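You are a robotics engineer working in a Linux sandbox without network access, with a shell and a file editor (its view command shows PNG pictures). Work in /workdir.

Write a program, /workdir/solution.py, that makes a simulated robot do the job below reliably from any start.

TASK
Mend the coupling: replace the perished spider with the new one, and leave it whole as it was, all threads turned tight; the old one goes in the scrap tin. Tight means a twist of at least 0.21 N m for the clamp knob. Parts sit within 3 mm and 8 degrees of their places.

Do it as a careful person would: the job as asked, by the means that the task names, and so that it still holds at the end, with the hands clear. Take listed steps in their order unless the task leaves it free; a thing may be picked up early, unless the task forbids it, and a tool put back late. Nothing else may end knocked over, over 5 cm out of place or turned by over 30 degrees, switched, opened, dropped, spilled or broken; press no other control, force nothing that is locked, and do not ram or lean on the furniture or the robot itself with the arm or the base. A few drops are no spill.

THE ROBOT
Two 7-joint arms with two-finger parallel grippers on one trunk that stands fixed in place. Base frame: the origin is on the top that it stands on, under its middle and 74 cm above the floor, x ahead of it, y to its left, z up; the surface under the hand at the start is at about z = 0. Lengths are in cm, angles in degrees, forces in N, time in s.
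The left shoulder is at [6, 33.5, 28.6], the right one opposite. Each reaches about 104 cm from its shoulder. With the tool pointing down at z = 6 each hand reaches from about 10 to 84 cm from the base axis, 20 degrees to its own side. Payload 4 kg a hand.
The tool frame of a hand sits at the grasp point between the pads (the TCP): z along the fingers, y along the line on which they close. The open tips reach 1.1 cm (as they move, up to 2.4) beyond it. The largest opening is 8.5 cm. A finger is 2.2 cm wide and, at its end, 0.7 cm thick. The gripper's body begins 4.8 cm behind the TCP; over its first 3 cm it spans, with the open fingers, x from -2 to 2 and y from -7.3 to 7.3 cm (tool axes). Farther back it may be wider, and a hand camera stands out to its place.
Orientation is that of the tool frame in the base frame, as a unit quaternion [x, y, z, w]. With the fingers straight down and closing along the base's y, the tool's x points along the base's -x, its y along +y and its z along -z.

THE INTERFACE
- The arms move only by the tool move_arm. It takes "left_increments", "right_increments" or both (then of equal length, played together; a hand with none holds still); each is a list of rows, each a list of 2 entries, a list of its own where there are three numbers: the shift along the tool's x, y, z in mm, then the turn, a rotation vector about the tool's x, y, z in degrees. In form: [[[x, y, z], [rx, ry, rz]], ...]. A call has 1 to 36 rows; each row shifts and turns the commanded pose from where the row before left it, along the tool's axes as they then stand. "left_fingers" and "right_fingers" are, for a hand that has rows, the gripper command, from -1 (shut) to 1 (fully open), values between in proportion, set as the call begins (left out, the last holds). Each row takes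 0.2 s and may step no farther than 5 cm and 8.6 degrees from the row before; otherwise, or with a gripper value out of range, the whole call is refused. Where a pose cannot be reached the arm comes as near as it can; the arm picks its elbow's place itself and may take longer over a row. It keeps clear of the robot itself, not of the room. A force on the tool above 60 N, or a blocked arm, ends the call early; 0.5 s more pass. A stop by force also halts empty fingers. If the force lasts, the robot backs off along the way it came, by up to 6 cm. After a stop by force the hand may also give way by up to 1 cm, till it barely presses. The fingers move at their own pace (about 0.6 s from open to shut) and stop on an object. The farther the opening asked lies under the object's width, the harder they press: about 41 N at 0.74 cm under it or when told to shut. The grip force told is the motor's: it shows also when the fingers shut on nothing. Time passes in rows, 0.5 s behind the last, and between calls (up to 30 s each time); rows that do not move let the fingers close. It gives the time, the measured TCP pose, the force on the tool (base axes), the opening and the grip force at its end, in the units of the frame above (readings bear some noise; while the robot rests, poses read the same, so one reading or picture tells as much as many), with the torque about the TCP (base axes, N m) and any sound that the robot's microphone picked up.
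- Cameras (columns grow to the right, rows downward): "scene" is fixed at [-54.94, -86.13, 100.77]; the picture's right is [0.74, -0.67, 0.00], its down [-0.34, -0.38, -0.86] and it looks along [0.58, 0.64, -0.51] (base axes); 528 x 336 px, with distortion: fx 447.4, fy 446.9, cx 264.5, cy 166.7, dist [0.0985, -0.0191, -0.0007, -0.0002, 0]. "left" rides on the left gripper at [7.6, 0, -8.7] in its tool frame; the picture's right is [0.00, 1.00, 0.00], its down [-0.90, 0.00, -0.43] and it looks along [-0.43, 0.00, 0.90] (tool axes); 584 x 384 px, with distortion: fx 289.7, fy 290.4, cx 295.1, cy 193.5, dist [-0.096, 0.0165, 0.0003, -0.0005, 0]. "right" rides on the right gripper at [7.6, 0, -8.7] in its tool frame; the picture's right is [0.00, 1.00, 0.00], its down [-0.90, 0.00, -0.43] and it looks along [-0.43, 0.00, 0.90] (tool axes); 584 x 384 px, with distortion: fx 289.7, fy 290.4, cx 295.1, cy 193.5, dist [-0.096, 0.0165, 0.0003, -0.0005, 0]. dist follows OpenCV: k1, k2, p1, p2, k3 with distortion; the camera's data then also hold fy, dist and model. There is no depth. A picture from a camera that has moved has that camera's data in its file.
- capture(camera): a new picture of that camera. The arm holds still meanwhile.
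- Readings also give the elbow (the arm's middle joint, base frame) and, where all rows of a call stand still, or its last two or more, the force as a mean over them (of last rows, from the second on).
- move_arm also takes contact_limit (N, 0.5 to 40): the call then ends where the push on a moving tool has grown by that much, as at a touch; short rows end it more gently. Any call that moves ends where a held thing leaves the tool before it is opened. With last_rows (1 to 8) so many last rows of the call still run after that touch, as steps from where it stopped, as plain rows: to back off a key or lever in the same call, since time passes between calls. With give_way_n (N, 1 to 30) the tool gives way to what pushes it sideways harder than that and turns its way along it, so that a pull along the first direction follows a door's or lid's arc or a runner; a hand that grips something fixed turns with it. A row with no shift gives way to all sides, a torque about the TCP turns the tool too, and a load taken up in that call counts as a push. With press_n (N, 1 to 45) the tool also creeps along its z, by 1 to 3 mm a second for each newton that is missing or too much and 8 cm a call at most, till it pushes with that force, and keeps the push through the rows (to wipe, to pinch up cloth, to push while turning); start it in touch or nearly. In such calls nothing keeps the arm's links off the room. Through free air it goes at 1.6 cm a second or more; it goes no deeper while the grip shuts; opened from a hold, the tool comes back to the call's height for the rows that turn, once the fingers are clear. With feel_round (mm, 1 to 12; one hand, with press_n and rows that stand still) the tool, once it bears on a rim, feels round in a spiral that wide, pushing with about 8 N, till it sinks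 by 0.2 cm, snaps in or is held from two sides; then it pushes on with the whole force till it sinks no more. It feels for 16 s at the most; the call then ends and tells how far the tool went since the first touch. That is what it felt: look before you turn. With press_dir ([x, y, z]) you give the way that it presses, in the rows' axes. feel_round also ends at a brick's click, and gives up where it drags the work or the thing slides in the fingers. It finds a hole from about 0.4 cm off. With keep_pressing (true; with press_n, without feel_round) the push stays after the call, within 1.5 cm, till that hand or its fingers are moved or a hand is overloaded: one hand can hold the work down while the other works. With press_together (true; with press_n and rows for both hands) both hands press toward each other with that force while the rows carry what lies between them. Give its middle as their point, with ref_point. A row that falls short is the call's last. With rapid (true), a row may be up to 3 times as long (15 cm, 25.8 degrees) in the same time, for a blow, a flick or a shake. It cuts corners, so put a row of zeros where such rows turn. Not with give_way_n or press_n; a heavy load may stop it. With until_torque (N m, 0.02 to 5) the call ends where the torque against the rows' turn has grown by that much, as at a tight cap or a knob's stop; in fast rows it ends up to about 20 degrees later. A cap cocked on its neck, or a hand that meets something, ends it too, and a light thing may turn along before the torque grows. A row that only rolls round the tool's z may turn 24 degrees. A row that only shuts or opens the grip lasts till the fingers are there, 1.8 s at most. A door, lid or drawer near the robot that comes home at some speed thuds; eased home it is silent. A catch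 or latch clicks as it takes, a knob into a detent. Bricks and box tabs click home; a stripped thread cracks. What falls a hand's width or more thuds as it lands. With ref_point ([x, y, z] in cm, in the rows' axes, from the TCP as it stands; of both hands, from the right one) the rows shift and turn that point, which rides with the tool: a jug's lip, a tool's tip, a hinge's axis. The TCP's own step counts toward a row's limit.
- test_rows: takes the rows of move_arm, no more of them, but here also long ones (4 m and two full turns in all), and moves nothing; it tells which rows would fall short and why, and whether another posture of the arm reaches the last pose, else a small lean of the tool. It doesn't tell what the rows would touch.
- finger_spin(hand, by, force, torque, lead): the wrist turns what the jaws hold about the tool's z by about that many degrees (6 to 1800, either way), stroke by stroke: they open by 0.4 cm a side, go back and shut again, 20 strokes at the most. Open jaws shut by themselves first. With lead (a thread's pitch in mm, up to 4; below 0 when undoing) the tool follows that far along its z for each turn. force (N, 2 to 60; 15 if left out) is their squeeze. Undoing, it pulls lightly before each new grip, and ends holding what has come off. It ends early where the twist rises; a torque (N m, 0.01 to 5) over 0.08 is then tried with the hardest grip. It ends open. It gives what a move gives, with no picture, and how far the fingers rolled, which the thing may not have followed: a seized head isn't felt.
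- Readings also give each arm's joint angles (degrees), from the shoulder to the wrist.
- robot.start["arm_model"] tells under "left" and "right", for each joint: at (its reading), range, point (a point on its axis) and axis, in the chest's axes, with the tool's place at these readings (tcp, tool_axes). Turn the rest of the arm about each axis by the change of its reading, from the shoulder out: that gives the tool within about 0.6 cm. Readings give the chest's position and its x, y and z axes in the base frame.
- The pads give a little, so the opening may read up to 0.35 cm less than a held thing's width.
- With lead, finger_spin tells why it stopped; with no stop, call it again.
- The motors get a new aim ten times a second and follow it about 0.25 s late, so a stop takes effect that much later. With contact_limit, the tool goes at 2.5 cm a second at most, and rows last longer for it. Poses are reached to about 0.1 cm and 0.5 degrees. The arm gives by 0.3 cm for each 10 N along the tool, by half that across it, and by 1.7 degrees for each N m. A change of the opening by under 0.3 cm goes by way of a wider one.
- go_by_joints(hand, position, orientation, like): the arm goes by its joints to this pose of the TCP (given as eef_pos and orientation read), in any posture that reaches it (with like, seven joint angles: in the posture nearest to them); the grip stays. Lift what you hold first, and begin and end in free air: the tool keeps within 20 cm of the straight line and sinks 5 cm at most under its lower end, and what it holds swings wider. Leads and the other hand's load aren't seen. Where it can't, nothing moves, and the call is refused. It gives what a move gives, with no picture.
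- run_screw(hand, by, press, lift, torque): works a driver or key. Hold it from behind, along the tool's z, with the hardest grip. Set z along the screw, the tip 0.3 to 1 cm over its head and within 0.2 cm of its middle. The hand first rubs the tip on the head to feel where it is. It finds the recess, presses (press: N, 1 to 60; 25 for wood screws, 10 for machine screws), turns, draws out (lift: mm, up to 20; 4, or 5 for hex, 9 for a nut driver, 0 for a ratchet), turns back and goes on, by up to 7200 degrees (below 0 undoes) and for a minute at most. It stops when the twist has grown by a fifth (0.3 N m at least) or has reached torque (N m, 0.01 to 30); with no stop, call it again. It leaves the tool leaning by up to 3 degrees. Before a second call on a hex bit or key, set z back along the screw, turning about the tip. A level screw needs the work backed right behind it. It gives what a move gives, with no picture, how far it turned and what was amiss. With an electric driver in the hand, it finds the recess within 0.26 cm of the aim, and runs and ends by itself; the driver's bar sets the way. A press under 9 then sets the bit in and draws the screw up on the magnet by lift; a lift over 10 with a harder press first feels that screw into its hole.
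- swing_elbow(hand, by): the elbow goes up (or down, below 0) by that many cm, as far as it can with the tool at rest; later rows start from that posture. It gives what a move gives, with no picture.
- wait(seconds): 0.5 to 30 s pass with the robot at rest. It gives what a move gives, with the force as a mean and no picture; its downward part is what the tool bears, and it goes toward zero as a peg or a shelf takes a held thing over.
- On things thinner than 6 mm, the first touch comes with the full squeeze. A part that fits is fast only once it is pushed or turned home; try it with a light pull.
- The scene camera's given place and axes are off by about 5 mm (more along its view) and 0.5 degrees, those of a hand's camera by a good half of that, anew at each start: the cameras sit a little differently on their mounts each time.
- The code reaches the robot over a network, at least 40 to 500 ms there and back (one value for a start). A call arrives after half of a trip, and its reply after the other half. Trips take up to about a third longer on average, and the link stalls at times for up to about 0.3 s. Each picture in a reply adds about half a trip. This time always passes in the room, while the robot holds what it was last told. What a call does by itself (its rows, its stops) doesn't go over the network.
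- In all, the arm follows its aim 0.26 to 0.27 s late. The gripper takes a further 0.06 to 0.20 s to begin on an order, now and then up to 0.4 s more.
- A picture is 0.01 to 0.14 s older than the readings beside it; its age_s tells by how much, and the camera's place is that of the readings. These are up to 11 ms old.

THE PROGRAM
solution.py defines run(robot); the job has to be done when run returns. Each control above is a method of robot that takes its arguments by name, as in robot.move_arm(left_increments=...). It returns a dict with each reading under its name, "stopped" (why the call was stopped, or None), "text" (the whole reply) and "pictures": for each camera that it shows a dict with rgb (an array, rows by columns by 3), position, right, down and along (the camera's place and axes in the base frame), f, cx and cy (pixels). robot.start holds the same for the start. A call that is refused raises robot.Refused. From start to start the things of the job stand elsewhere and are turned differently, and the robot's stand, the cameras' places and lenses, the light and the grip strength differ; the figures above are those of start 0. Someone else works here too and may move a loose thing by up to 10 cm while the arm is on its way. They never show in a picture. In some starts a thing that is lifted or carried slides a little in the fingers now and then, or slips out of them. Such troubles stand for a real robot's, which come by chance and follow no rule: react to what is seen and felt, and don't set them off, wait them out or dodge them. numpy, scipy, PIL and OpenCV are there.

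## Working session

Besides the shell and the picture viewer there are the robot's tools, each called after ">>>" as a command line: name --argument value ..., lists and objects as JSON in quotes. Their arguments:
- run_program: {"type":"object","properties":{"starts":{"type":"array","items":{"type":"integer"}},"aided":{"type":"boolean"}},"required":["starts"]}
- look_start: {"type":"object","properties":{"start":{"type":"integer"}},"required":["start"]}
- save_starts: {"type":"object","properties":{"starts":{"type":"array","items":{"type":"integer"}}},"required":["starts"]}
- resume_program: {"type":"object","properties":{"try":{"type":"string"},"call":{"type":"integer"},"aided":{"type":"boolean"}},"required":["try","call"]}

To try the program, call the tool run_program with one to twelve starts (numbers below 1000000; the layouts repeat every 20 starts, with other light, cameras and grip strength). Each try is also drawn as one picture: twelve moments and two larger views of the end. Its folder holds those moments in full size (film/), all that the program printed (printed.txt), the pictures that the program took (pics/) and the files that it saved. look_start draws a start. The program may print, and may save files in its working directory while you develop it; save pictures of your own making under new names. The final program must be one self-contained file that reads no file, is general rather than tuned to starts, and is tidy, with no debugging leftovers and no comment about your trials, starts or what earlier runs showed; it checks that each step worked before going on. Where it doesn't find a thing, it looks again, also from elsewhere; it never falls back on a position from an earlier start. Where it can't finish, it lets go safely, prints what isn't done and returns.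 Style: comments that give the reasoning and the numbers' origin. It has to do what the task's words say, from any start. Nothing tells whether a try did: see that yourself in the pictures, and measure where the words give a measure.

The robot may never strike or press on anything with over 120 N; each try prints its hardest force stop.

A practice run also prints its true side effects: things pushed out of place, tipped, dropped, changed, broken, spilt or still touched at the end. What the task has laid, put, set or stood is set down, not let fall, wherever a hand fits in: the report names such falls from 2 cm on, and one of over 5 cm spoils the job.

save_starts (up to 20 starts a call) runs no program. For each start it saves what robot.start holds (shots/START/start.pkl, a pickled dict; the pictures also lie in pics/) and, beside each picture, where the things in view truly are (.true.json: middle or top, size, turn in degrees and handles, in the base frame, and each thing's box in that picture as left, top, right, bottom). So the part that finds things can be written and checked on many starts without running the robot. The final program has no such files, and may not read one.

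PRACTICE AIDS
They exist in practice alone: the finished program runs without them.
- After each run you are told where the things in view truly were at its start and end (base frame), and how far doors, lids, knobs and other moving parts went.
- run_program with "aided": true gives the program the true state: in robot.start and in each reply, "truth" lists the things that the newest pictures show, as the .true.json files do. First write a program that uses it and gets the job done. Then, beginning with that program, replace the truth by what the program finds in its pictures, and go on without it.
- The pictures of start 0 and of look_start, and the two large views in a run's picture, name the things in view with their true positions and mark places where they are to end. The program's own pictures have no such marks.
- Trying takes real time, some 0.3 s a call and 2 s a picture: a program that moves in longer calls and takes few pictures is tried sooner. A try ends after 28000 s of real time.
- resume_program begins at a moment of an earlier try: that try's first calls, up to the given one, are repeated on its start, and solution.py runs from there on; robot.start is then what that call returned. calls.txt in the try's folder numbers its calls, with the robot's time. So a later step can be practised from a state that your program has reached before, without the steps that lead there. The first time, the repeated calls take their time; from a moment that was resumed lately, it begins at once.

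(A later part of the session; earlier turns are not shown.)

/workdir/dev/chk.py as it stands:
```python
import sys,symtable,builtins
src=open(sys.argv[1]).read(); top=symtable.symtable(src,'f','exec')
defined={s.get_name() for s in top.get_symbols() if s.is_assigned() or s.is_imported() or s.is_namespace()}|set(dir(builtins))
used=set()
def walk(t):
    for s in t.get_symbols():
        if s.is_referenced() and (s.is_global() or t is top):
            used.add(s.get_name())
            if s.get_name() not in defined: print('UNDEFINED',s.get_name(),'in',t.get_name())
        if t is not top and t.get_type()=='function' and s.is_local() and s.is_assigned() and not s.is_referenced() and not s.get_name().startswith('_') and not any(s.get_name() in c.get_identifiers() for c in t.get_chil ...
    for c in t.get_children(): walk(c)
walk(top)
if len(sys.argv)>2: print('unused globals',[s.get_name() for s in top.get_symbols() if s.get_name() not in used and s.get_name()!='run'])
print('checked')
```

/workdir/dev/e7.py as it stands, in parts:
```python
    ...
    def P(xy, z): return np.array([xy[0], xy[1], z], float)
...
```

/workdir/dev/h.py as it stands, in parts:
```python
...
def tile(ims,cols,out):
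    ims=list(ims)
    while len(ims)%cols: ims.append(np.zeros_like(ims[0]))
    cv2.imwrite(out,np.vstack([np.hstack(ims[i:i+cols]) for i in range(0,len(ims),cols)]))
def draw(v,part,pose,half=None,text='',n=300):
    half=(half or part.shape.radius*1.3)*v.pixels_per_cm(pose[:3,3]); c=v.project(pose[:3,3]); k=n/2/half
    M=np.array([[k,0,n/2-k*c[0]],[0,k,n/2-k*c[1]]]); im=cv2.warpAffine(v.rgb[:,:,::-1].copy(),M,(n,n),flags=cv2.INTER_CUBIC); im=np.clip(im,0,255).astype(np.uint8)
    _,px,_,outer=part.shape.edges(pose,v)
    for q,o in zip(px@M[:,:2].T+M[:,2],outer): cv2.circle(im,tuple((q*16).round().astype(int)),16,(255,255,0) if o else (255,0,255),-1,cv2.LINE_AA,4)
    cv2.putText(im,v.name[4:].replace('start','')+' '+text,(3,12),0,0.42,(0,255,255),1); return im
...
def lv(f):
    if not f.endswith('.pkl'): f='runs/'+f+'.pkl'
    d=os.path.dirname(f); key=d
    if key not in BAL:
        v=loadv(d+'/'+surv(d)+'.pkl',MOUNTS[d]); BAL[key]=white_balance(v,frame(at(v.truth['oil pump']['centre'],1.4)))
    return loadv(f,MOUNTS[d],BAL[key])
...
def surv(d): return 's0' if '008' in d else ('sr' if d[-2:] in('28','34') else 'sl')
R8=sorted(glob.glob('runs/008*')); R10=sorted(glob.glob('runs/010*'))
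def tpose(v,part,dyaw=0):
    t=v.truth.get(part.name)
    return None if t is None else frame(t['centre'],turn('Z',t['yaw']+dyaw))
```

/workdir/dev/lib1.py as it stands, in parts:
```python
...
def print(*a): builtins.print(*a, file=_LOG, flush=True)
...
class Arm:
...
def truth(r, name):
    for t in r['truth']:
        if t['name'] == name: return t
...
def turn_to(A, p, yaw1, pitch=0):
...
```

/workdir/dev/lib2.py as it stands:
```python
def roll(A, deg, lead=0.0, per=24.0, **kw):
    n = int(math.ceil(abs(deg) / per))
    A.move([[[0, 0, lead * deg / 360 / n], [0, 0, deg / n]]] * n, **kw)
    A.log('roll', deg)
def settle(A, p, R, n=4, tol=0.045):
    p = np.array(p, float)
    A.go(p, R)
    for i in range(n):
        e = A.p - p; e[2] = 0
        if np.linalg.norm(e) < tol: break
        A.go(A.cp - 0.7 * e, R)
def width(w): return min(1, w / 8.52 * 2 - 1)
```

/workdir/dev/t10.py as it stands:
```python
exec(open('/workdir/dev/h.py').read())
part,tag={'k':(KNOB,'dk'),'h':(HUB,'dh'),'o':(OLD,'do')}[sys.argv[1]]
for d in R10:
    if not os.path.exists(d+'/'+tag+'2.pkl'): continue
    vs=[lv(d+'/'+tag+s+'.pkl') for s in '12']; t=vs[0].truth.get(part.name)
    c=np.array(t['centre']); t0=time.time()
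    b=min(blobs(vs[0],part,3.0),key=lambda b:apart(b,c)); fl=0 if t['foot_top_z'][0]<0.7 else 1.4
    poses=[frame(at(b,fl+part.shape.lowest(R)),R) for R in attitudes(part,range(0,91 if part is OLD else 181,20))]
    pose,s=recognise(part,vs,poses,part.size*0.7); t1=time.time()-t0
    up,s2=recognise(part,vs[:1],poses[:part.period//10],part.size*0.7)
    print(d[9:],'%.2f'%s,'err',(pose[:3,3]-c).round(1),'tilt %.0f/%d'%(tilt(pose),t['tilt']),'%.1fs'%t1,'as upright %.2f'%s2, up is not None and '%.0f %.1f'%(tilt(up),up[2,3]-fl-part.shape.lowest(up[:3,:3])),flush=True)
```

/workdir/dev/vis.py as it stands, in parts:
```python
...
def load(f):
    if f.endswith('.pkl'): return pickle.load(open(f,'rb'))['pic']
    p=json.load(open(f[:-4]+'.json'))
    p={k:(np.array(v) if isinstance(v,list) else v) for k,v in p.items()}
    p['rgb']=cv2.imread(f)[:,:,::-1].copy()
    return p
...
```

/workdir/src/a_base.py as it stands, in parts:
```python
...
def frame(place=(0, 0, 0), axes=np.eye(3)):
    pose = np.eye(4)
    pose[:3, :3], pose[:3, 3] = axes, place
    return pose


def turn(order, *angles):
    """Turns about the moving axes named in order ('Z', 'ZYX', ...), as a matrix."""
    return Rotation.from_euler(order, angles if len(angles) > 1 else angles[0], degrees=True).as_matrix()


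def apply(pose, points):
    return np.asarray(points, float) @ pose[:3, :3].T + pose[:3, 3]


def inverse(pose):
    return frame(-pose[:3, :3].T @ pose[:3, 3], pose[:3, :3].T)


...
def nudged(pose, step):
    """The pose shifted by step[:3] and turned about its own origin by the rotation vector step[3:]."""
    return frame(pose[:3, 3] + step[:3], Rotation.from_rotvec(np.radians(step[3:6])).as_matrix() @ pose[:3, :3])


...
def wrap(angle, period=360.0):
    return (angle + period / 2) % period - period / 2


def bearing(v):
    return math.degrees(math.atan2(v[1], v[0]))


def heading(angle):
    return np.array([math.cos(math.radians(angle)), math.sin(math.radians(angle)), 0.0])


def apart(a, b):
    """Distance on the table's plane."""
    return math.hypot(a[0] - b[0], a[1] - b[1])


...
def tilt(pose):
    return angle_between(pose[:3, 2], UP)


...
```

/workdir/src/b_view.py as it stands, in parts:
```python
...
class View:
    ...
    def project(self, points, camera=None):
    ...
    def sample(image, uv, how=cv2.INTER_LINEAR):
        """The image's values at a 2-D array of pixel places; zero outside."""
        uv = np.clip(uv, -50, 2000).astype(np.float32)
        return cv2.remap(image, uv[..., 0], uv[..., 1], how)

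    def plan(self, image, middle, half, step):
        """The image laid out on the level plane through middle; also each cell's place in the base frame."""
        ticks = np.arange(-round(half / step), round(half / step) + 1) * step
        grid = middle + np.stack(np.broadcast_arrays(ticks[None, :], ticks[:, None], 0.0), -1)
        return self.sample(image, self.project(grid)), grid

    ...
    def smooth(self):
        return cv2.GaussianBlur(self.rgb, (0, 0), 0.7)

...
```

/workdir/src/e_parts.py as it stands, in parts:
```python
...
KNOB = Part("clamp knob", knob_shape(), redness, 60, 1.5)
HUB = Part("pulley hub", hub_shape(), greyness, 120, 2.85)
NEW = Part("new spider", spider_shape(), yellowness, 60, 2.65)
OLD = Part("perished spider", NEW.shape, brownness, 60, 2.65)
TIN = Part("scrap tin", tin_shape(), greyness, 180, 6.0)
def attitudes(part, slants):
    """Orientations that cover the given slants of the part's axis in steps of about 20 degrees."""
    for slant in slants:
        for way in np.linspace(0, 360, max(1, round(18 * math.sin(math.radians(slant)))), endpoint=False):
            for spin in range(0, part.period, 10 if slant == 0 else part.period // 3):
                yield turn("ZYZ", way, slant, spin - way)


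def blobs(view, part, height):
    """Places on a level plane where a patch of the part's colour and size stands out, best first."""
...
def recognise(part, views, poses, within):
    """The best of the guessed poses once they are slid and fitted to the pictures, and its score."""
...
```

```bash
cd /workdir; python3 - <<'E'
s=open('/workdir/src/e_parts.py').read()
s=s.replace("for spin in range(0, part.period, 10 if slant == 0 else part.period // 3):","for spin in range(0, part.period, 10 if slant == 0 else 20):")
open('/workdir/src/e_parts.py','w').write(s)
E
cat > dev/t11.py <<'E'
exec(open('/workdir/dev/h.py').read())
for d in R8[6:]+R10:
    out=[]; P=np.array(lv(d+'/'+surv(d)+'.pkl').truth['oil pump']['centre'])
    for tag in [surv(d)]+(['t0'] if '008' in d else ['end']):
        v=lv(d+'/'+tag+'.pkl'); t=v.truth.get(TIN.name)
        if not t: out.append('no truth'); continue
        c=np.array(t['centre']); t0=time.time(); res=[]
        for b in [b for b in blobs(v,TIN,3.5) if abs(b[0]-P[0])<19 and abs(b[1]-P[1])<45][:3]:
            res.append(recognise(TIN,[v],[frame(at(b,2.8),R) for R in attitudes(TIN,[0])],3))
        i=int(np.argmax([r[1] for r in res])); pose,s=res[i]
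        out.append('%s %d %.2f/%.2f %s %.0f t%.0f'%(tag,i,s,max([0]+[r[1] for j,r in enumerate(res) if j!=i]),(pose[:3,3]-c).round(1),wrap(bearing(pose[:3,0])-t['yaw']-90,180),tilt(pose)))
    print(d[5:],' | '.join(out),flush=True)
E
cat > dev/t12.py <<'E'
exec(open('/workdir/dev/h.py').read())
rng=np.random.default_rng(0)
for part,dy,tags in ((NEW,90,['n3','n4','n5']),(OLD,90,['o3','t0','t1']),(HUB,180,['h3','h4','g1','g2']),(KNOB,0,['k1','k2','j1','j2'])):
  for tag in tags:
    E=[]
    for d in R8:
        f=d+'/'+tag+'.pkl'
        if not os.path.exists(f): continue
        v=lv(f); p=tpose(v,part,dy)
        if p is None or apart(p[:3,3],v.tool[:3,3])>0.6 or abs(p[2,3]-v.tool[2,3])>3: continue
        g=nudged(p,rng.normal(size=6)*[.15,.05,.3,2,2,0])
        q,s=recognise(part,[v],[g@frame(axes=R) for R in attitudes(part,[0])],0.8)
        E.append(np.r_[q[:3,3]-p[:3,3],tilt(q)-v.truth[part.name]['tilt'],wrap(bearing(q[:3,0])-bearing(p[:3,0]),part.period),s])
    E=np.array(E); np.set_printoptions(precision=2)
    print(part.name[:6],tag,len(E),'mean',E.mean(0),'maxabs',np.abs(E[:,:5]).max(0),'min score %.2f'%E[:,5].min(),flush=True)
E
export OMP_NUM_THREADS=1 OPENBLAS_NUM_THREADS=1; (python3 dev/t10.py h > tmp/h.txt; python3 dev/t11.py > tmp/t.txt) & python3 dev/t12.py; wait; cat tmp/h.txt tmp/t.txt
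```

```text
new sp n3 9 mean [-0.03  0.03 -0.03  1.17 -0.28  0.7 ] maxabs [0.08 0.08 0.14 1.53 1.18] min score 0.65
new sp n4 9 mean [-0.03  0.01 -0.05  1.13 -0.12  0.7 ] maxabs [0.11 0.07 0.14 1.58 1.  ] min score 0.65
new sp n5 9 mean [ 0.03 -0.02  0.05  0.74  0.15  0.58] maxabs [0.17 0.12 0.1  1.63 0.82] min score 0.52
perish o3 11 mean [-0.06  0.01 -0.02  1.39 -0.2   0.61] maxabs [0.23 0.04 0.13 1.92 0.89] min score 0.53
perish t0 11 mean [-0.05  0.03 -0.08  1.42 -0.11  0.68] maxabs [0.21 0.13 0.22 1.78 0.78] min score 0.62
perish t1 11 mean [-0.03  0.04 -0.04  1.56 -0.17  0.51] maxabs [0.07 0.09 0.13 2.08 0.67] min score 0.45
pulley h3 11 mean [ 0.03 -0.02  0.03  1.12  0.81  0.68] maxabs [0.12 0.07 0.08 5.33 1.66] min score 0.50
pulley h4 11 mean [-0.08  0.01 -0.03  1.35 -5.38  0.72] maxabs [ 0.68  0.05  0.58  4.46 56.28] min score 0.53
pulley g1 11 mean [ 0.02 -0.    0.03  0.9   1.06  0.71] maxabs [0.11 0.07 0.1  2.07 4.  ] min score 0.60
pulley g2 11 mean [ 0.08 -0.    0.04  1.09 -3.12  0.62] maxabs [ 0.33  0.08  0.3   3.25 31.94] min score 0.49
clamp  k1 12 mean [ 0.03 -0.03 -0.02  2.93  1.16  0.66] maxabs [0.11 0.15 0.09 4.05 2.46] min score 0.64
clamp  k2 12 mean [ 0.01 -0.02 -0.02  3.62  1.24  0.67] maxabs [0.11 0.07 0.07 4.51 2.2 ] min score 0.64
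clamp  j1 11 mean [ 0.03 -0.08 -0.07  2.13  1.16  0.65] maxabs [0.08 0.18 0.2  3.63 2.73] min score 0.62
clamp  j2 11 mean [ 0.04 -0.03 -0.    3.36  1.64  0.66] maxabs [0.09 0.09 0.11 3.9  2.54] min score 0.63
start21 0.77 err [-0. -0.  0.] tilt 179/180 9.0s as upright 0.41 6 -0.6
start22 0.63 err [-0.  -0.1 -0.1] tilt 73/74 17.1s as upright 0.36 6 -0.1
start24 0.77 err [0.1 0.1 0. ] tilt 179/180 14.4s as upright 0.46 8 -0.5
start26 0.74 err [ 0.1 -0.1 -0. ] tilt 73/74 14.5s as upright 0.32 1 0.1
start27 0.87 err [0.1 0.  0. ] tilt 2/0 17.6s as upright 0.86 1 -0.2
start28 0.78 err [ 0. -0.  0.] tilt 74/74 11.5s as upright 0.41 7 -0.1
start32 0.74 err [-0.1  0.1 -0. ] tilt 178/180 12.5s as upright 0.33 9 -1.3
start33 0.77 err [0.1 0.1 0.1] tilt 178/180 12.1s as upright 0.32 4 -1.6
start34 0.74 err [-0.   0.1  0. ] tilt 179/180 18.9s as upright 0.40 2 -0.2
start35 0.62 err [ 0.1 -0.2 -0.3] tilt 81/82 15.8s as upright 0.26 6 -0.9
start38 0.70 err [-0.  -0.   0.1] tilt 179/180 23.4s as upright 0.41 10 -0.7
start39 0.75 err [ 0.  -0.1 -0. ] tilt 179/180 20.3s as upright 0.23 5 -1.9
008_start2 no truth | t0 0 0.57/0.22 [-0.  -0.1 -0. ] 0 t0
008_start3 s0 0 0.60/0.30 [ 0.  -0.2 -0.2] -0 t1 | t0 0 0.53/0.23 [ 0.  -0.1  0. ] -0 t1
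008_start4 s0 0 0.59/0.29 [-0.1 -0.3 -0.3] -1 t2 | t0 0 0.56/0.23 [-0.  0. -0.] -0 t1
008_start5 s0 0 0.60/0.28 [-0.2 -0.2 -0.1] -1 t1 | t0 0 0.54/0.32 [ 0.  -0.  -0.1] -1 t1
008_start6 s0 0 0.58/0.25 [ 0.  -0.3 -0.4] 0 t2 | t0 0 0.46/0.22 [-0.  -0.  -0.2] -1 t6
008_start9 s0 0 0.60/0.30 [-0.  -0.1 -0.1] -0 t1 | t0 0 0.57/0.29 [-0. -0. -0.] -0 t1
010_start21 sl 0 0.47/0.32 [-0.1 -0.6 -0.7] -0 t3 | end 0 0.46/0.22 [ 0.1 -0.  -0.1] 4 t3
010_start22 no truth | no truth
010_start24 sl 0 0.64/0.31 [ 0.1 -0.1 -0.1] -0 t1 | end 0 0.62/0.28 [ 0.1 -0.1  0.1] 0 t1
010_start26 sl 0 0.58/0.26 [-0.1 -0.2 -0.1] -0 t1 | end 0 0.51/0.23 [ 0.3 -0.   0. ] 4 t1
010_start27 sl 0 0.56/0.28 [ 0.  -0.3 -0.4] -0 t2 | end 0 0.61/0.19 [ 0.  -0.1 -0. ] -0 t1
010_start28 sr 0 0.55/0.21 [-0.1 -0.3 -0.3] 0 t2 | end 0 0.54/0.18 [-0.  -0.3 -0.2] 0 t1
010_start32 sl 0 0.46/0.19 [ 0.2 -0.4 -0.8] 0 t3 | end 0 0.50/0.22 [ 0.2 -0.4 -0.7] 0 t3
010_start33 sl 0 0.59/0.26 [ 0.1 -0.1 -0.1] -0 t1 | end 0 0.48/0.33 [ 0.5  0.1 -0.3] 7 t1
010_start34 sr 0 0.63/0.20 [ 0.1 -0.  -0.1] 0 t3 | end 0 0.64/0.19 [0.3 0.3 0.3] 0 t0
010_start35 sl 0 0.62/0.33 [-0.  -0.2 -0.2] -0 t2 | end 0 0.62/0.30 [ 0.1 -0.2 -0.1] -0 t1
010_start38 sl 0 0.51/0.21 [ 0.1 -0.4 -0.7] -0 t3 | end 0 0.61/0.22 [ 0.1 -0.2 -0.2] -0 t2
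010_start39 sl 0 0.58/0.21 [-0.  -0.1 -0.1] -0 t1 | end 0 0.59/0.25 [ 0.  -0.1 -0.1] -0 t1
```

```bash
cd /workdir; cat > dev/t13.py <<'E'
exec(open('/workdir/dev/h.py').read())
rng=np.random.default_rng(0); ims=[]; np.set_printoptions(precision=2)
for part,dy,tags in ((NEW,90,['n3','n4']),(HUB,180,['h3','h4','g1']),(KNOB,0,['j1'])):
  for tag in tags:
   for sig in ([1,1,.5,10,10,15],[.3,.05,.4,.2,1,15],[.3,.05,.4,.2,.2,15]):
    E=[]
    for d in R8:
        f=d+'/'+tag+'.pkl'
        if not os.path.exists(f): continue
        v=lv(f); p=tpose(v,part,dy)
        if p is None or apart(p[:3,3],v.tool[:3,3])>0.6 or abs(p[2,3]-v.tool[2,3])>3: continue
        tt=v.truth[part.name]['tilt']
        # work in the tool frame
        T=v.tool; v.camera=inverse(T)@v.camera; v.tool=np.eye(4); p=inverse(T)@p
        g=p.copy(); g[1,3]=0; g[:3,:3]=turn('Z',bearing(p[:3,0]))@np.diag([1,-1,-1.])
        q,s=fit(part,g,[v],sig)
        rv=np.degrees(Rotation.from_matrix(q[:3,:3]@p[:3,:3].T).as_rotvec())
        e=apply(q,[0,0,-0.66])-apply(p,[0,0,-0.66])
        if tt==0: E.append(np.r_[e,rv,s])
        elif sig[0]==1: print('   tilted',v.name,tt,rv,e)
        if part is HUB and sig[0]==1 and tag!='h3': ims.append(draw(v,part,q,n=260,text='%.0f'%rv[2]))
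    E=np.array(E)
    print(part.name[:6],tag,sig[3:5],len(E),'mean',E.mean(0),'sd',E.std(0)[:6],flush=True)
tile(ims,6,'tmp/m.png')
E
python3 dev/t13.py
```

```text
new sp n3 [10, 10] 9 mean [-0.05 -0.01  0.02 -0.13 -0.94  0.21  0.75] sd [0.04 0.04 0.05 0.6  0.51 0.61]
new sp n3 [0.2, 1] 9 mean [-0.04 -0.01  0.02  0.05 -0.62  0.33  0.76] sd [0.04 0.04 0.05 0.11 0.36 0.51]
new sp n3 [0.2, 0.2] 9 mean [-0.01 -0.01 -0.01  0.03 -0.05  0.25  0.76] sd [0.04 0.04 0.05 0.11 0.19 0.52]
new sp n4 [10, 10] 9 mean [-0.05  0.01  0.06 -0.06 -0.99  0.09  0.75] sd [0.04 0.04 0.05 0.58 0.45 0.56]
new sp n4 [0.2, 1] 9 mean [-0.03  0.01  0.03  0.06 -0.53  0.13  0.76] sd [0.04 0.04 0.05 0.12 0.39 0.49]
new sp n4 [0.2, 0.2] 9 mean [ 0.    0.01  0.01  0.05 -0.    0.06  0.76] sd [0.04 0.04 0.06 0.13 0.11 0.46]
pulley h3 [10, 10] 11 mean [ 0.03  0.02 -0.03  0.03 -0.45 -0.72  0.76] sd [0.05 0.03 0.04 0.2  0.46 0.43]
pulley h3 [0.2, 1] 11 mean [ 0.03  0.02 -0.03 -0.01 -0.41 -0.77  0.76] sd [0.05 0.03 0.04 0.08 0.42 0.43]
pulley h3 [0.2, 0.2] 11 mean [ 0.05  0.02 -0.05 -0.01 -0.13 -0.82  0.74] sd [0.05 0.03 0.04 0.08 0.12 0.45]
pulley h4 [10, 10] 11 mean [ 0.04 -0.01 -0.05 -0.   -0.22 -0.47  0.75] sd [0.06 0.03 0.03 0.22 0.72 0.68]
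pulley h4 [0.2, 1] 11 mean [ 0.03 -0.01 -0.05  0.05 -0.14 -0.46  0.75] sd [0.05 0.03 0.03 0.1  0.5  0.54]
pulley h4 [0.2, 0.2] 11 mean [ 0.05 -0.01 -0.06  0.04 -0.12 -0.79  0.76] sd [0.05 0.03 0.03 0.1  0.11 0.51]
pulley g1 [10, 10] 11 mean [ 0.01  0.   -0.02 -0.04 -0.37 -0.71  0.74] sd [0.05 0.03 0.05 0.16 0.66 0.78]
pulley g1 [0.2, 1] 11 mean [ 0.01  0.   -0.03 -0.03 -0.32 -0.71  0.74] sd [0.05 0.03 0.05 0.03 0.59 0.74]
pulley g1 [0.2, 0.2] 11 mean [ 0.05  0.   -0.05 -0.03 -0.02 -0.87  0.72] sd [0.05 0.03 0.05 0.04 0.32 0.74]
   tilted 008_start0/j1 1 [ 0.74  1.08 -0.26] [-0.12 -0.06  0.11]
   tilted 008_start16/j1 1 [-0.48  4.06 -2.67] [-0.06  0.01  0.14]
   tilted 008_start19/j1 1 [-2.48  2.84 -0.93] [ 0.05  0.04 -0.03]
   tilted 008_start2/j1 1 [-0.69  3.13 -1.7 ] [-0.05  0.1   0.09]
   tilted 008_start3/j1 2 [1.75 1.18 0.14] [-0.18 -0.02  0.13]
   tilted 008_start5/j1 1 [-1.12  1.93  0.09] [-0.13  0.07  0.09]
   tilted 008_start9/j1 1 [-1.8   1.9  -0.57] [-0.06  0.06  0.02]
clamp  j1 [10, 10] 4 mean [-0.05  0.03  0.1  -1.11  2.45 -1.21  0.76] sd [0.04 0.06 0.07 1.27 0.29 1.15]
clamp  j1 [0.2, 1] 4 mean [-0.06 -0.    0.04 -0.04  0.56 -1.47  0.73] sd [0.05 0.04 0.09 0.12 0.26 0.57]
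clamp  j1 [0.2, 0.2] 4 mean [-0.06 -0.    0.03 -0.04 -0.02 -1.22  0.72] sd [0.06 0.04 0.1  0.12 0.15 0.23]
```

View /workdir/tmp/m.png

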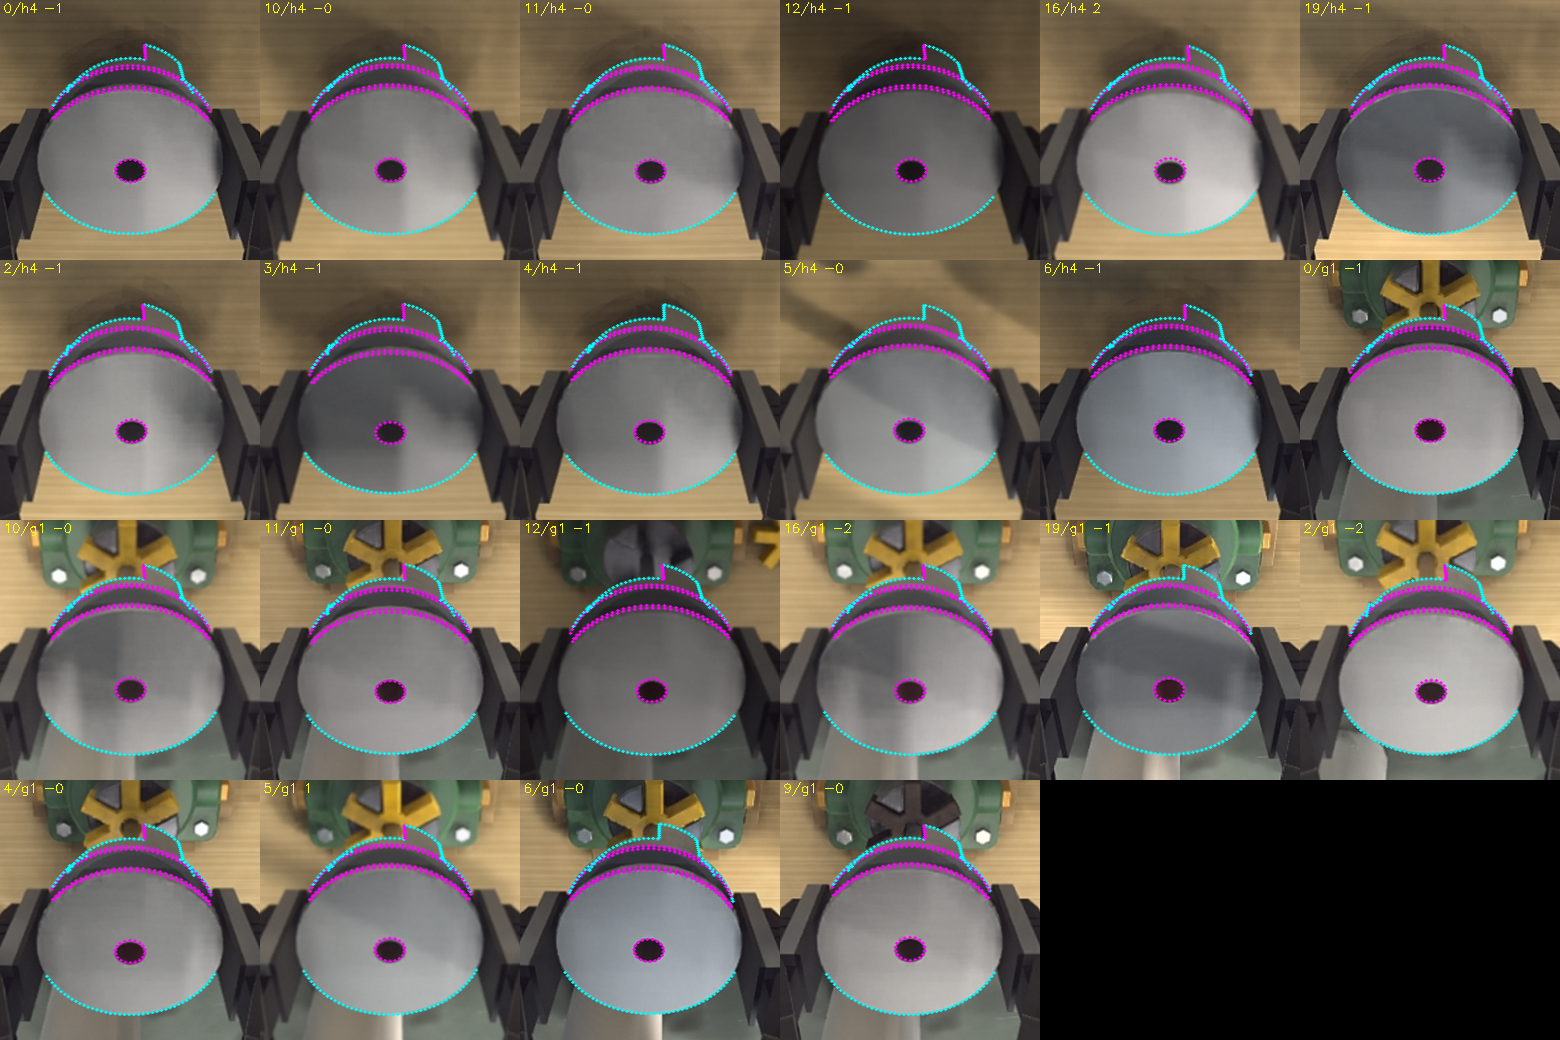

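```bash
cd /workdir; cat > dev/t14.py <<'E'
exec(open('/workdir/dev/h.py').read())
acc=[]
for d in R8+R10:
    v=lv(d+'/'+surv(d)+'.pkl'); P=np.array(v.truth['oil pump']['centre'])
    im,_=v.plan(v.rgb,at(P,2.6),40,0.05); acc.append(im)
m=np.clip(np.mean(acc,0),0,255).astype(np.uint8)[:,:,::-1]
m=np.ascontiguousarray(m[:,400:1200].transpose(1,0,2))
for y in range(-40,41,5): cv2.line(m,(800+y*20,0),(800+y*20,800),(255,0,0),1); cv2.putText(m,str(y),(803+y*20,12),0,0.45,(0,255,255),1)
for x in range(-20,21,5): cv2.line(m,(0,400+x*20),(1600,400+x*20),(255,0,0),1); cv2.putText(m,str(x),(3,397+x*20),0,0.45,(0,255,255),1)
cv2.imwrite('tmp/m.png',m)
import json
for s in range(20):
    st=pickle.load(open('shots/%d/start.pkl'%s,'rb')) if os.path.exists('shots/%d/start.pkl'%s) else None
    if st is None: print(s,os.listdir('shots')[:3]); break
    T={}
    for f in glob.glob('shots/%d/**/*.true.json'%s,recursive=True):
        j=json.load(open(f)); j=j if isinstance(j,list) else j.get('things',j)
        for t in j: T[t['name']]=t
    P=np.array(T['oil pump']['centre'][:2])
    print(s,P,'L',np.round(st['left_eef_pos']),'R',np.round(st['right_eef_pos']),' '.join('%s%s'%(n.split()[-1][:4],(np.array(t['centre'][:2])-P).round().astype(int)) for n,t in T.items() if 'centre' in t and n.split()[-1] in('leaflet','tin','spider','can','defenders','mug') and n!='perished spider'), T['oil pump']['yaw'],T.get('coupling leaflet',{}).get('yaw'))
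E
python3 dev/t14.py
```

```text
0 [29.5 29. ] L [42. 46. 35.] R [46.  2. 37.] spid[ -8 -22] can[ 33 -37] tin[  8 -20] leaf[27 -6] defe[ 27 -53] -90.0 -91.0
1 [29.5 29. ] L [40. 48. 43.] R [38.  1. 35.] spid[-12 -12] tin[  8 -20] can[ 33 -37] leaf[28 -2] defe[ 27 -53] -90.0 -92.0
2 [34.5 24. ] L [36. 41. 44.] R [38. -2. 31.] spid[-10 -23] tin[  7 -21] can[ 33 -37] leaf[28  1] defe[ 27 -53] -90.0 -88.0
3 [29.5 29. ] L [42. 45. 38.] R [38.  3. 36.] spid[ -6 -23] tin[  8 -20] leaf[28  6] can[ 33 -37] defe[ 27 -53] -90.0 -90.0Traceback (most recent call last):
  File "/workdir/dev/t14.py", line 19, in <module>
    P=np.array(T['oil pump']['centre'][:2])
               ~^^^^^^^^^^^^
KeyError: 'oil pump'
```

View /workdir/tmp/m.png

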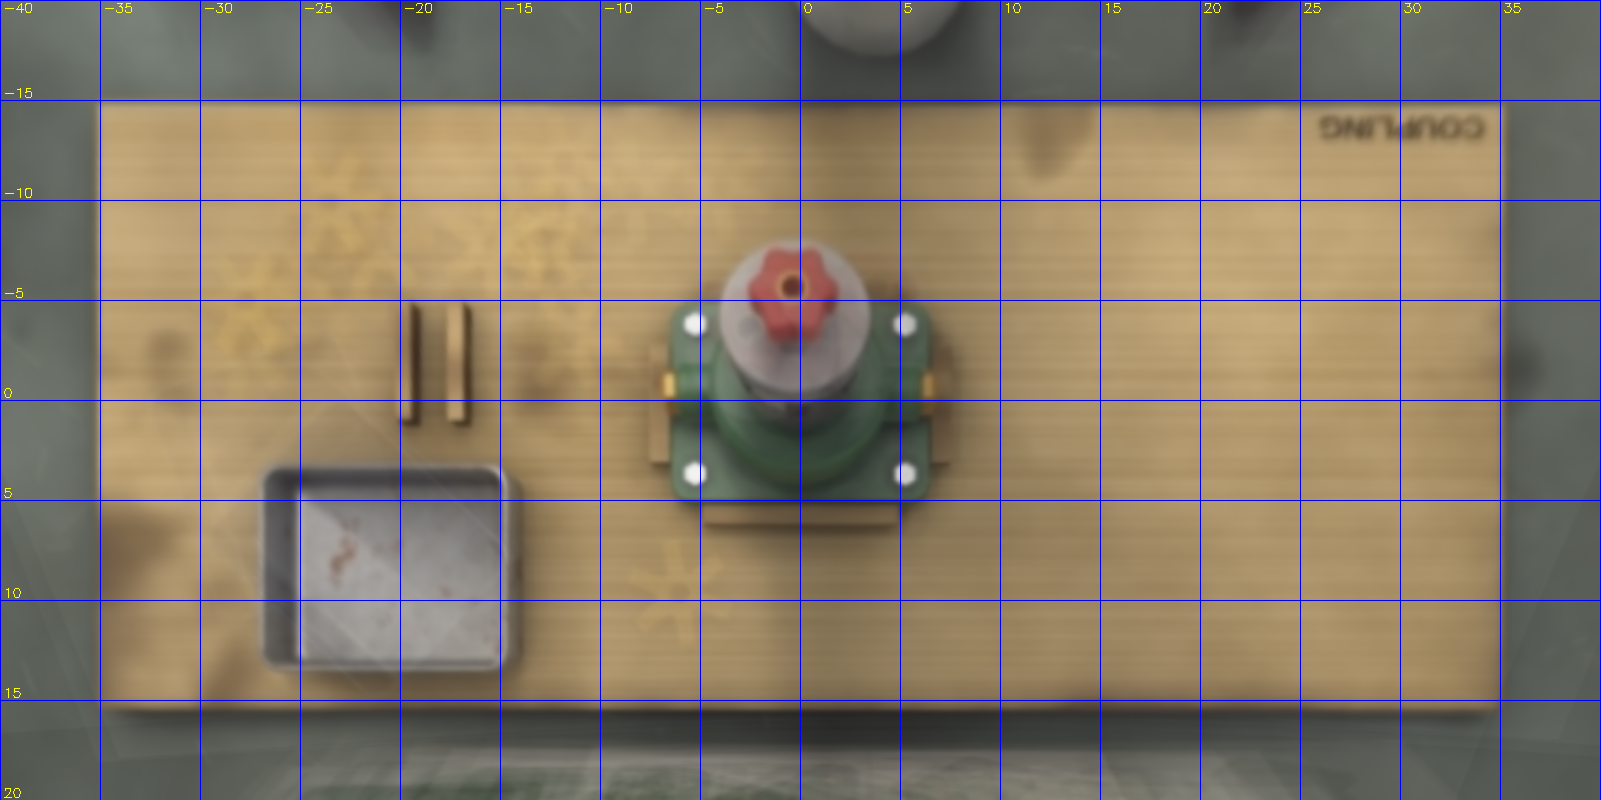

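```bash
cd /workdir; ls runs/008_start0/pics | wc -l; wc -l runs/008_start0/calls.txt; grep -c capture runs/008_start0/calls.txt; head -c 600 runs/008_start0/calls.txt; python3 - <<'E'
import pickle
st=pickle.load(open('shots/0/start.pkl','rb')); print(st.keys()); m=st['arm_model']['left']; print({k:(v if k!='range' else '') for k,v in m.items()}); 
for s in (1,2,8,14): 
    st=pickle.load(open('shots/%d/start.pkl'%s,'rb')); print(st['chest position'],st['chest axes'][0],st['arm_model']['left']['point'][1], st['left_eef_pos'],st['right_eef_pos'],st['left_joint angles'][6],st['right_joint angles'][6])
E
grep -h "stopped\|left the\|touch" runs/008_start*/log.txt | sed 's/.*q \[[^]]*\]//' | cut -c1-110 | sed 's/[0-9.]\+/N/g' | sort | uniq -c | sort -rn | head
cat > dev/t15.py <<'E'
exec(open('/workdir/dev/h.py').read())
for d in R8+R10:
    out=[]
    for tag in ('o0','o1','n6'):
        if not os.path.exists(d+'/'+tag+'.pkl'): continue
        v=lv(d+'/'+tag+'.pkl'); P=np.array(v.truth['oil pump']['centre'])
        pts=np.array([[at(P,10.6)+r*heading(a+b) for r in (1.7,1.9,2.1) for b in (-5,0,5)] for a in range(30,390,60)])
        g=np.median(v.sample(v.smooth[...,2],v.project(pts)),1)
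        out.append('%s %.2f'%(tag,g[0::2].sum()/g[1::2].sum()))
    print(d[5:],*out,end=' | ')
print()
# leaflet lean by plane sweep
for d in R8[:4]:
    a,b=lv(d+'/s0.pkl'),lv(d+'/t0.pkl'); L=a.truth['coupling leaflet']; c=np.array(L['centre']); best=(-1,)
    for x0 in np.arange(-11,-7,0.25):
        for lean in range(5,50,1):
            u,w=np.meshgrid(np.arange(-20,20,0.2),np.arange(1,25,0.2)); R=turn('Z',L['yaw']+90)
            g=np.stack([x0+w*math.sin(math.radians(lean)),u,w*math.cos(math.radians(lean))],-1)@R.T+at(c,0)
            pa,pb=a.project(g),b.project(g); m=(a.sample(a.open_sight,pa)>0.99)&(b.sample(b.open_sight,pb)>0.99)
            if m.sum()>1500: best=max(best,(np.corrcoef(a.sample(a.smooth[...,0],pa)[m],b.sample(b.smooth[...,0],pb)[m])[0,1],x0+c[0]-29.5,lean))
    print(d,best)
E
python3 dev/t15.py
```

```text
76
247 runs/008_start0/calls.txt
35
1 3.4 s move_arm
2 6.8 s move_arm
3 10.3 s move_arm
4 13.7 s move_arm
5 13.8 s capture
6 15.0 s wait
7 18.8 s move_arm
8 20.6 s move_arm
9 20.7 s capture
10 21.8 s wait
11 23.3 s move_arm
12 25.0 s move_arm
13 29.2 s move_arm
14 31.2 s move_arm
15 34.6 s move_arm
16 36.0 s move_arm
17 39.5 s move_arm
18 41.0 s move_arm
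19 44.5 s move_arm
20 45.5 s move_arm
21 48.9 s move_arm
22 50.5 s move_arm
23 54.0 s move_arm
24 55.2 s move_arm
25 58.6 s move_arm
26 60.2 s move_arm
27 63.7 s move_arm
28 64.7 s move_arm
29 68.2 s move_arm
30 69.5 s move_arm
31 72.8 s move_arm
32 73.9 s move_arm
33 77.2 s movdict_keys(['stopped', 'text', 'clock', 'left_eef_pos', 'left_orientation', 'left_contact_force', 'left_ft_torque', 'left_gripper_width', 'left_grip_force', 'left_joint angles', 'left_elbow', 'right_eef_pos', 'right_orientation', 'right_contact_force', 'right_ft_torque', 'right_gripper_width', 'right_grip_force', 'right_joint angles', 'right_elbow', 'chest position', 'chest axes', 'pictures', 'arm_model'])
{'at': [-0.04, 10.36, 24.21, 88.38, -4.27, 82.17, -155.49], 'range': '', 'point': [[6.0, 33.0, -12.83], [6.0, 33.54, 0.0], [9.78, 34.18, 20.7], [13.82, 33.6, 41.35], [32.87, 41.58, 38.46], [42.43, 45.91, 37.02], [42.44, 45.9, 20.27]], 'axis': [[0.0, 0.0, -1.0], [-0.0008, 1.0, 0.0], [0.1798, 0.0001, 0.9837], [-0.4041, 0.9117, 0.0738], [0.9016, 0.4106, -0.1362], [-0.4145, 0.91, 0.0], [0.0001, 0.0001, -1.0]], 'slides': [False, False, False, False, False, False, False], 'tcp': [42.44, 45.9, 6.07], 'tool_axes': [[-1.0, 0.0004, -0.0001], [0.0004, 1.0, 0.0001], [0.0001, 0.0001, -1.0]]}
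[-0.01, 0.02, 28.57] [1.0, 0.0, 0.0] [5.97, 33.54, 0.0] [40.06, 48.1, 42.64] [37.61, 1.33, 34.74] -151.7 134.4
[0.01, 0.01, 28.58] [1.0, -0.0004, 0.0] [5.86, 33.52, 0.0] [35.96, 40.75, 43.86] [37.58, -1.89, 31.42] -165.2 135.0
[-0.01, -0.01, 28.58] [1.0, -0.0004, 0.0] [6.41, 33.35, 0.0] [45.6, -5.88, 37.82] [34.1, -52.61, 39.23] 139.7 -143.5
[-0.0, 0.01, 28.57] [1.0, -0.0004, 0.0] [6.39, 33.37, 0.0] [37.61, -0.81, 44.39] [44.16, -51.65, 38.68] 132.8 -142.4
     79  stopped in row N (left hand): the force on the tool changed by as much as was asked; the commanded pose now l
     21  stopped in row N (left hand): the force on the tool changed by as much as was asked; the commanded pose now 
     11  stopped in row N (left hand): the torque grew by the amount asked; the commanded pose is now the measured one
      5  stopped in row N (left hand): the held thing left the tool; the commanded pose is now the measured one
008_start0 o0 2.17 o1 1.33 n6 2.06 | 008_start10 o0 2.11 o1 1.18 n6 1.56 | 008_start11 o0 1.70 o1 1.16 n6 1.50 | 008_start12 o0 1.85 o1 1.29 n6 1.27 | 008_start16 o0 1.96 o1 1.25 n6 1.56 | 008_start19 o0 1.91 o1 0.91 n6 1.82 | 008_start2 o0 1.71 o1 1.17 n6 1.40 | 008_start3 o0 1.67 o1 0.96 n6 nan | 008_start4 o0 1.70 o1 1.18 n6 1.61 | 008_start5 o0 2.02 o1 1.20 n6 1.50 | 008_start6 o0 1.77 o1 1.10 n6 1.79 | 008_start9 o0 1.09 o1 0.88 n6 nan | 010_start21 o0 1.41 | 010_start22 o0 1.69 | 010_start24 o0 1.57 | 010_start26 o0 1.47 | 010_start27 o0 1.76 | 010_start28 o0 1.55 | 010_start32 o0 1.61 | 010_start33 o0 1.66 | 010_start34 o0 1.65 | 010_start35 o0 1.58 | 010_start38 o0 1.52 | 010_start39 o0 1.60 | 
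runs/008_start0 (np.float64(0.9382583701582916), np.float64(17.450000000000003), 29)
runs/008_start10 (np.float64(0.8898102841664907), np.float64(18.65), 19)
runs/008_start11 (np.float64(0.9475899663089129), np.float64(17.35), 28)
runs/008_start12 (np.float64(0.9608896355497893), np.float64(16.950000000000003), 41)/workdir/dev/t15.py:9: RuntimeWarning: invalid value encountered in scalar divide
  out.append('%s %.2f'%(tag,g[0::2].sum()/g[1::2].sum()))
```

```bash
cd /workdir; tail -n 75 runs/008_start0/log.txt | grep -v "grip\|TRUE" | sed 's/ e \[[^]]*\] \[[^]]*\]//; s/ q \[[^]]*\]//; s/  */ /g' | cut -c1-150 | tail -32; for d in runs/008_start*; do awk '/roll 200/{n++} /TRUE/{t=$0} END{}' $d/log.txt; grep -A4 "roll 200" $d/log.txt | grep " go " | tail -4 | awk '{printf "%s ", ($0 ~ /touch|contact/) ? "held":"free"} END{print ""}'; done | sort | uniq -c
```

```text
[282.4] l go | p [29.5 28.93 17.06] f [1.2 0.3 0.4] t [-0.01 0.04 0. ] w 3.0 19.8 stopped in row 5 (left hand): the force on the tool changed by as mu
[289.6] l roll 200 | p [29.55 29. 16.99] f [-1.6 0.8 3.5] t [ 0.03 0.06 -0.01] w 3.0 20.0 
[291.0] l go | p [29.55 29. 16.99] f [ 0.1 0.4 -0.3] t [ 0.04 -0.01 -0.04] w 3.0 20.1 stopped in row 4 (left hand): the force on the tool changed by a
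[291.8] l go | p [29.55 29. 16.99] f [-0.3 0.6 -0.2] t [-0.01 -0.02 -0.01] w 3.0 19.9 
[295.9] l roll -200 | p [29.54 28.94 16.94] f [-0.4 -0.2 -0.6] t [0.02 0.01 0.02] w 4.2 0.1 
[303.1] l roll 200 | p [29.53 29.02 16.91] f [-2.5 1.3 5.1] t [ 0.04 0.02 -0.01] w 3.05 23.1 
[304.8] l go | p [29.53 29.02 16.91] f [ 0.6 -1.1 0.3] t [ 0.05 0.02 -0.02] w 3.05 23.4 stopped in row 4 (left hand): the force on the tool changed by
[305.6] l go | p [29.53 29.02 16.91] f [ 0.1 -1.1 -0.4] t [0.04 0.01 0. ] w 3.05 23.9 
[309.8] l roll -200 | p [29.58 28.98 16.84] f [-0.4 -0.1 0.8] t [ 0.05 -0.02 -0.04] w 4.26 0.1 
[314.2] l roll 200 | p [29.52 28.96 16.74] f [-1.6 0.4 1. ] t [-0.02 -0.04 -0.04] w 3.06 23.7 
[318.4] l roll -200 | p [29.56 28.94 16.75] f [-0.2 -0.8 -0.7] t [0.02 0.03 0.02] w 4.24 0.0 
[322.9] l roll 200 | p [29.55 29. 16.69] f [ 0.2 1.3 -0.1] t [ 0.01 0.01 -0.01] w 2.94 19.6 
[327.3] l roll -200 | p [29.47 28.91 16.7 ] f [ 0.5 -0.9 0.3] t [ 0.03 -0.03 0. ] w 4.19 0.1 
[331.8] l roll 200 | p [29.55 29.01 16.63] f [-1. 4.8 -0.7] t [0.02 0.02 0.03] w 3.05 23.8 
[336.5] l roll -200 | p [29.56 28.97 16.65] f [-0.1 -0.9 -0.2] t [-0.02 0. -0.01] w 4.22 0.3 
[341.0] l roll 200 | p [29.54 29.01 16.55] f [1.6 3.6 0.2] t [0.05 0.03 0.03] w 2.99 23.6 
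[345.5] l roll -200 | p [29.59 28.96 16.6 ] f [-0.6 -0.4 -0.6] t [ 0.05 -0.04 -0.04] w 4.25 0.0 
[349.8] l roll 200 | p [29.55 28.98 16.55] f [-1.8 1.4 2.5] t [0.01 0.07 0.02] w 2.97 19.7 
[354.2] l roll -200 | p [29.58 28.87 16.48] f [-0.3 -0.4 0.6] t [-0.01 -0.02 0.03] w 4.22 0.1 
[358.8] l roll 200 | p [29.56 29.05 16.42] f [2.2 2.5 0.7] t [0.05 0.09 0.03] w 3.04 23.8 
[363.4] l roll -200 | p [29.49 29.02 16.4 ] f [ 0.6 0.8 -0.1] t [0. 0.03 0. ] w 4.22 0.0 
[367.8] l roll 200 | p [29.54 28.98 16.35] f [0.5 2.9 2.7] t [-0.03 0. 0. ] w 3.05 23.9 
[372.4] l roll -200 | p [29.55 28.87 16.25] f [-0.7 -0.3 -0.8] t [0.01 0. 0.02] w 4.24 0.1 
[376.9] l roll 200 | p [29.59 29.05 16.18] f [-2.6 4. 0.7] t [ 0.08 -0.1 -0.01] w 2.96 19.4 
[381.8] l roll -200 | p [29.51 29.06 16.18] f [-0.3 0.2 -0.7] t [ 0. -0.03 0.01] w 4.2 0.1 
[385.5] l roll 200 | p [29.58 28.96 16.13] f [-0.3 0. -0.3] t [-0.03 0.06 -0.14] w 2.96 21.9 stopped in row 7 (left hand): the torque grew by the amou
[388.6] l tight | p [29.58 28.96 16.13] f [ 0.5 -0.1 -0.2] t [-0.02 -0.02 0.13] w 2.96 39.4 
[389.5] l tight | p [29.58 28.96 16.13] f [-0.9 -1. 0.9] t [0.03 0.04 0.2 ] w 2.96 40.0 
[390.3] l tight | p [29.57 28.95 16.13] f [-1.3 -1.9 2.1] t [-0.14 0.06 0.28] w 2.96 39.9 
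[391.1] l tight | p [29.57 28.95 16.13] f [-1.7 -1.1 2.5] t [-0.15 -0.07 0.2 ] w 2.96 39.7 
[392.0] l tight | p [29.57 28.95 16.13] f [-1.5 0.5 1.6] t [-0.09 0. 0.38] w 2.96 39.9 
[394.4] l go | p [29.54 29.05 21.02] f [-0.2 -0.6 -1.9] t [ 0.03 -0.03 0.01] w 5.04 0.0 
     12 free free free free 
```

```bash
cd /workdir; cat > dev/e8.py <<'E'
def run(robot):
    L, Rr = Arm(robot, 'left'), Arm(robot, 'right')
    turn_to(Rr, [30, -60, 38], -230)
    turn_to(L, [35, 30, 38], -180)
    def t(tag, rows):
        try:
            r = robot.test_rows(left_increments=rows)
            print(tag, {k: v for k, v in r.items() if not k.startswith(('left_e','left_o','left_c','left_f','left_g','left_j','right_','chest'))})
        except robot.Refused as e: print(tag, 'refused', e)
    t('ok', [[[0, 0, 100], [0, 0, 40]], [[0, 0, 100], [0, 0, 0]]])
    t('near', [[[-160, 50, 0], [0, 0, 0]], [[0, 0, 200], [0, 0, 0]], [[0, 0, 140], [0, 0, 0]]])
    t('roll', [[[0, 0, 0], [0, 0, 120]], [[0, 0, 0], [0, 0, 120]]])
    t('far', [[[800, 0, 0], [0, 0, 0]]])
    t('self', [[[-230, -30, 0], [0, 0, 0]], [[0, 0, 100], [0, 0, 0]]])
    r = robot.wait(seconds=0.5); print(r.keys(), r['text'])
E
cat dev/lib1.py dev/lib2.py dev/e8.py > solution.py; python3 dev/chk.py solution.py
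```

```text
unused local t in genexpr
unused local i in settle
checked
```

>>> run_program --starts '[0]'

```text
start 0: the program ran to its end; ended at 17 s after 10 calls; force stops 0; side effects: none; picture: runs/011_start0/film.png
truly, at the start (base frame, cm): new spider middle [21.8, 7.4, 2.1], turned 24.0 degrees; pulley hub middle [29.5, 29.0, 11.3], turned -90.0 degrees; clamp knob middle [29.5, 29.0, 14.6], turned -90.0 degrees; perished spider middle [29.5, 29.0, 9.9], turned -90.0 degrees; cpl scrap top [38.0, 9.0, 1.8], turned -90.0 degrees; lid middle [62.5, -8.0, 17.3], turned -90.0 degrees; spray can middle [62.5, -8.0, 8.9], turned -90.0 degrees; scrap tin middle [38.0, 9.0, 2.8], turned -90.0 degrees; coupling leaflet middle [56.7, 23.5, 13.3], turned -91.0 degrees; oil pump middle [29.5, 29.0, 7.8], turned -90.0 degrees; coupling board middle [29.5, 29.0, 1.3], turned -90.0 degrees; ear defenders middle [56.5, -24.0, 4.1], turned -110.0 degrees
truly, at the end (base frame, cm): new spider middle [21.8, 7.4, 2.1], turned 24.0 degrees; pulley hub middle [29.5, 29.0, 11.3], turned -90.0 degrees; clamp knob middle [29.5, 29.0, 14.6], turned -90.0 degrees; perished spider middle [29.5, 29.0, 9.9], turned -90.0 degrees; cpl scrap top [38.0, 9.0, 1.8], turned -90.0 degrees; oil pump middle [29.5, 29.0, 7.8], turned -90.0 degrees; coupling leaflet middle [56.7, 23.5, 13.3], turned -91.0 degrees; coupling board middle [29.5, 29.0, 1.3], turned -90.0 degrees; scrap tin middle [38.0, 9.0, 2.8], turned -90.0 degrees
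```

```bash
cd /workdir; cut -c1-900 runs/011_start0/log.txt | tail -n +4
```

```text
[14.9] l go | p [34.95 29.96 38.04] e [-0.05 -0.04  0.04] [-0.23  0.   -0.23] f [-0.3  1.  -0.5] t [-0.06 -0.01  0.  ] w 8.52 0.1 q [10 -3  4 96  0 87 -6] 
ok {'stopped': None, 'text': 'every row is in reach', 'every row is in reach': '', 'pictures': {}}
near {'stopped': None, 'text': 'left hand would fall short: row 3 (row 3: joint 4 at its end (1 is at the shoulder); short by 12.3 cm and 0.0 degrees; no clear posture reaches the last pose from here; it does with the tool turned by [11.0, 11.0, 0.0] degrees about the base axes)', 'left hand would fall short': 'row 3 (row 3: joint 4 at its end (1 is at the shoulder); short by 12.3 cm and 0.0 degrees; no clear posture reaches the last pose from here; it does with the tool turned by [11.0, 11.0, 0.0] degrees about the base axes)', 'pictures': {}}
roll {'stopped': None, 'text': 'every row is in reach', 'every row is in reach': '', 'pictures': {}}
far {'stopped': None, 'text': 'left hand would fall short: row 1 (row 1: joint 6 at its end (1 is at the shoulder); short by 47.9 cm and 0.0 degrees; no clear posture reaches the last pose from here)', 'left hand would fall short': 'row 1 (row 1: joint 6 at its end (1 is at the shoulder); short by 47.9 cm and 0.0 degrees; no clear posture reaches the last pose from here)', 'pictures': {}}
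self {'stopped': None, 'text': 'every row is in reach', 'every row is in reach': '', 'pictures': {}}
dict_keys(['stopped', 'text', 'clock', 'left_eef_pos', 'left_orientation', 'left_contact_force', 'left_mean force', 'left_ft_torque', 'left_gripper_width', 'left_grip_force', 'left_joint angles', 'left_elbow', 'right_eef_pos', 'right_orientation', 'right_contact_force', 'right_mean force', 'right_ft_torque', 'right_gripper_width', 'right_grip_force', 'right_joint angles', 'right_elbow', 'chest position', 'chest axes', 'pictures']) clock: 16.5
left_eef_pos: [34.96, 29.98, 38.03]
left_orientation: [1.0, -0.001, 0.0, 0.002]
left_contact_force: [0.8, 1.0, -0.5]
left_mean force: [-0.03, 0.12, 0.19]
left_ft_torque: [0.01, 0.01, 0.04]
left_gripper_width: 8.52
left_grip_force: 0.1
left_joint angles: [10.3, -3.2, 4.5, 96.2, 0.1, 87.0, -5.7]
left_elbow: [3.52, 33.74, 70.62]
right_eef_pos: [30.2, -59.98, 38.01]
right_orientation: [0.907, -0.421, -0.001, -0.002]
right_contact_force: [1.0, 0.2, 0.4]
right_mean force: [0.03, 0.0, -0.08]
right_ft_torque: [0.02, 0.0, -0.01]
right_gripper_width: 8.52
right_grip_force: 0.1
right_joint angles: [-4.2, 8.1, 52.5, 87.1, -6.6, 88.2, 6.9]
right_elbow: [12.33, -34.37, 70.26]
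chest position: [-0.01, -0.0, 28.58]
chest axes: [[1.0, 0.0, 0.0], [0.0, 1.0, 0.0], [0.0, 0.0, 1.0]]
```

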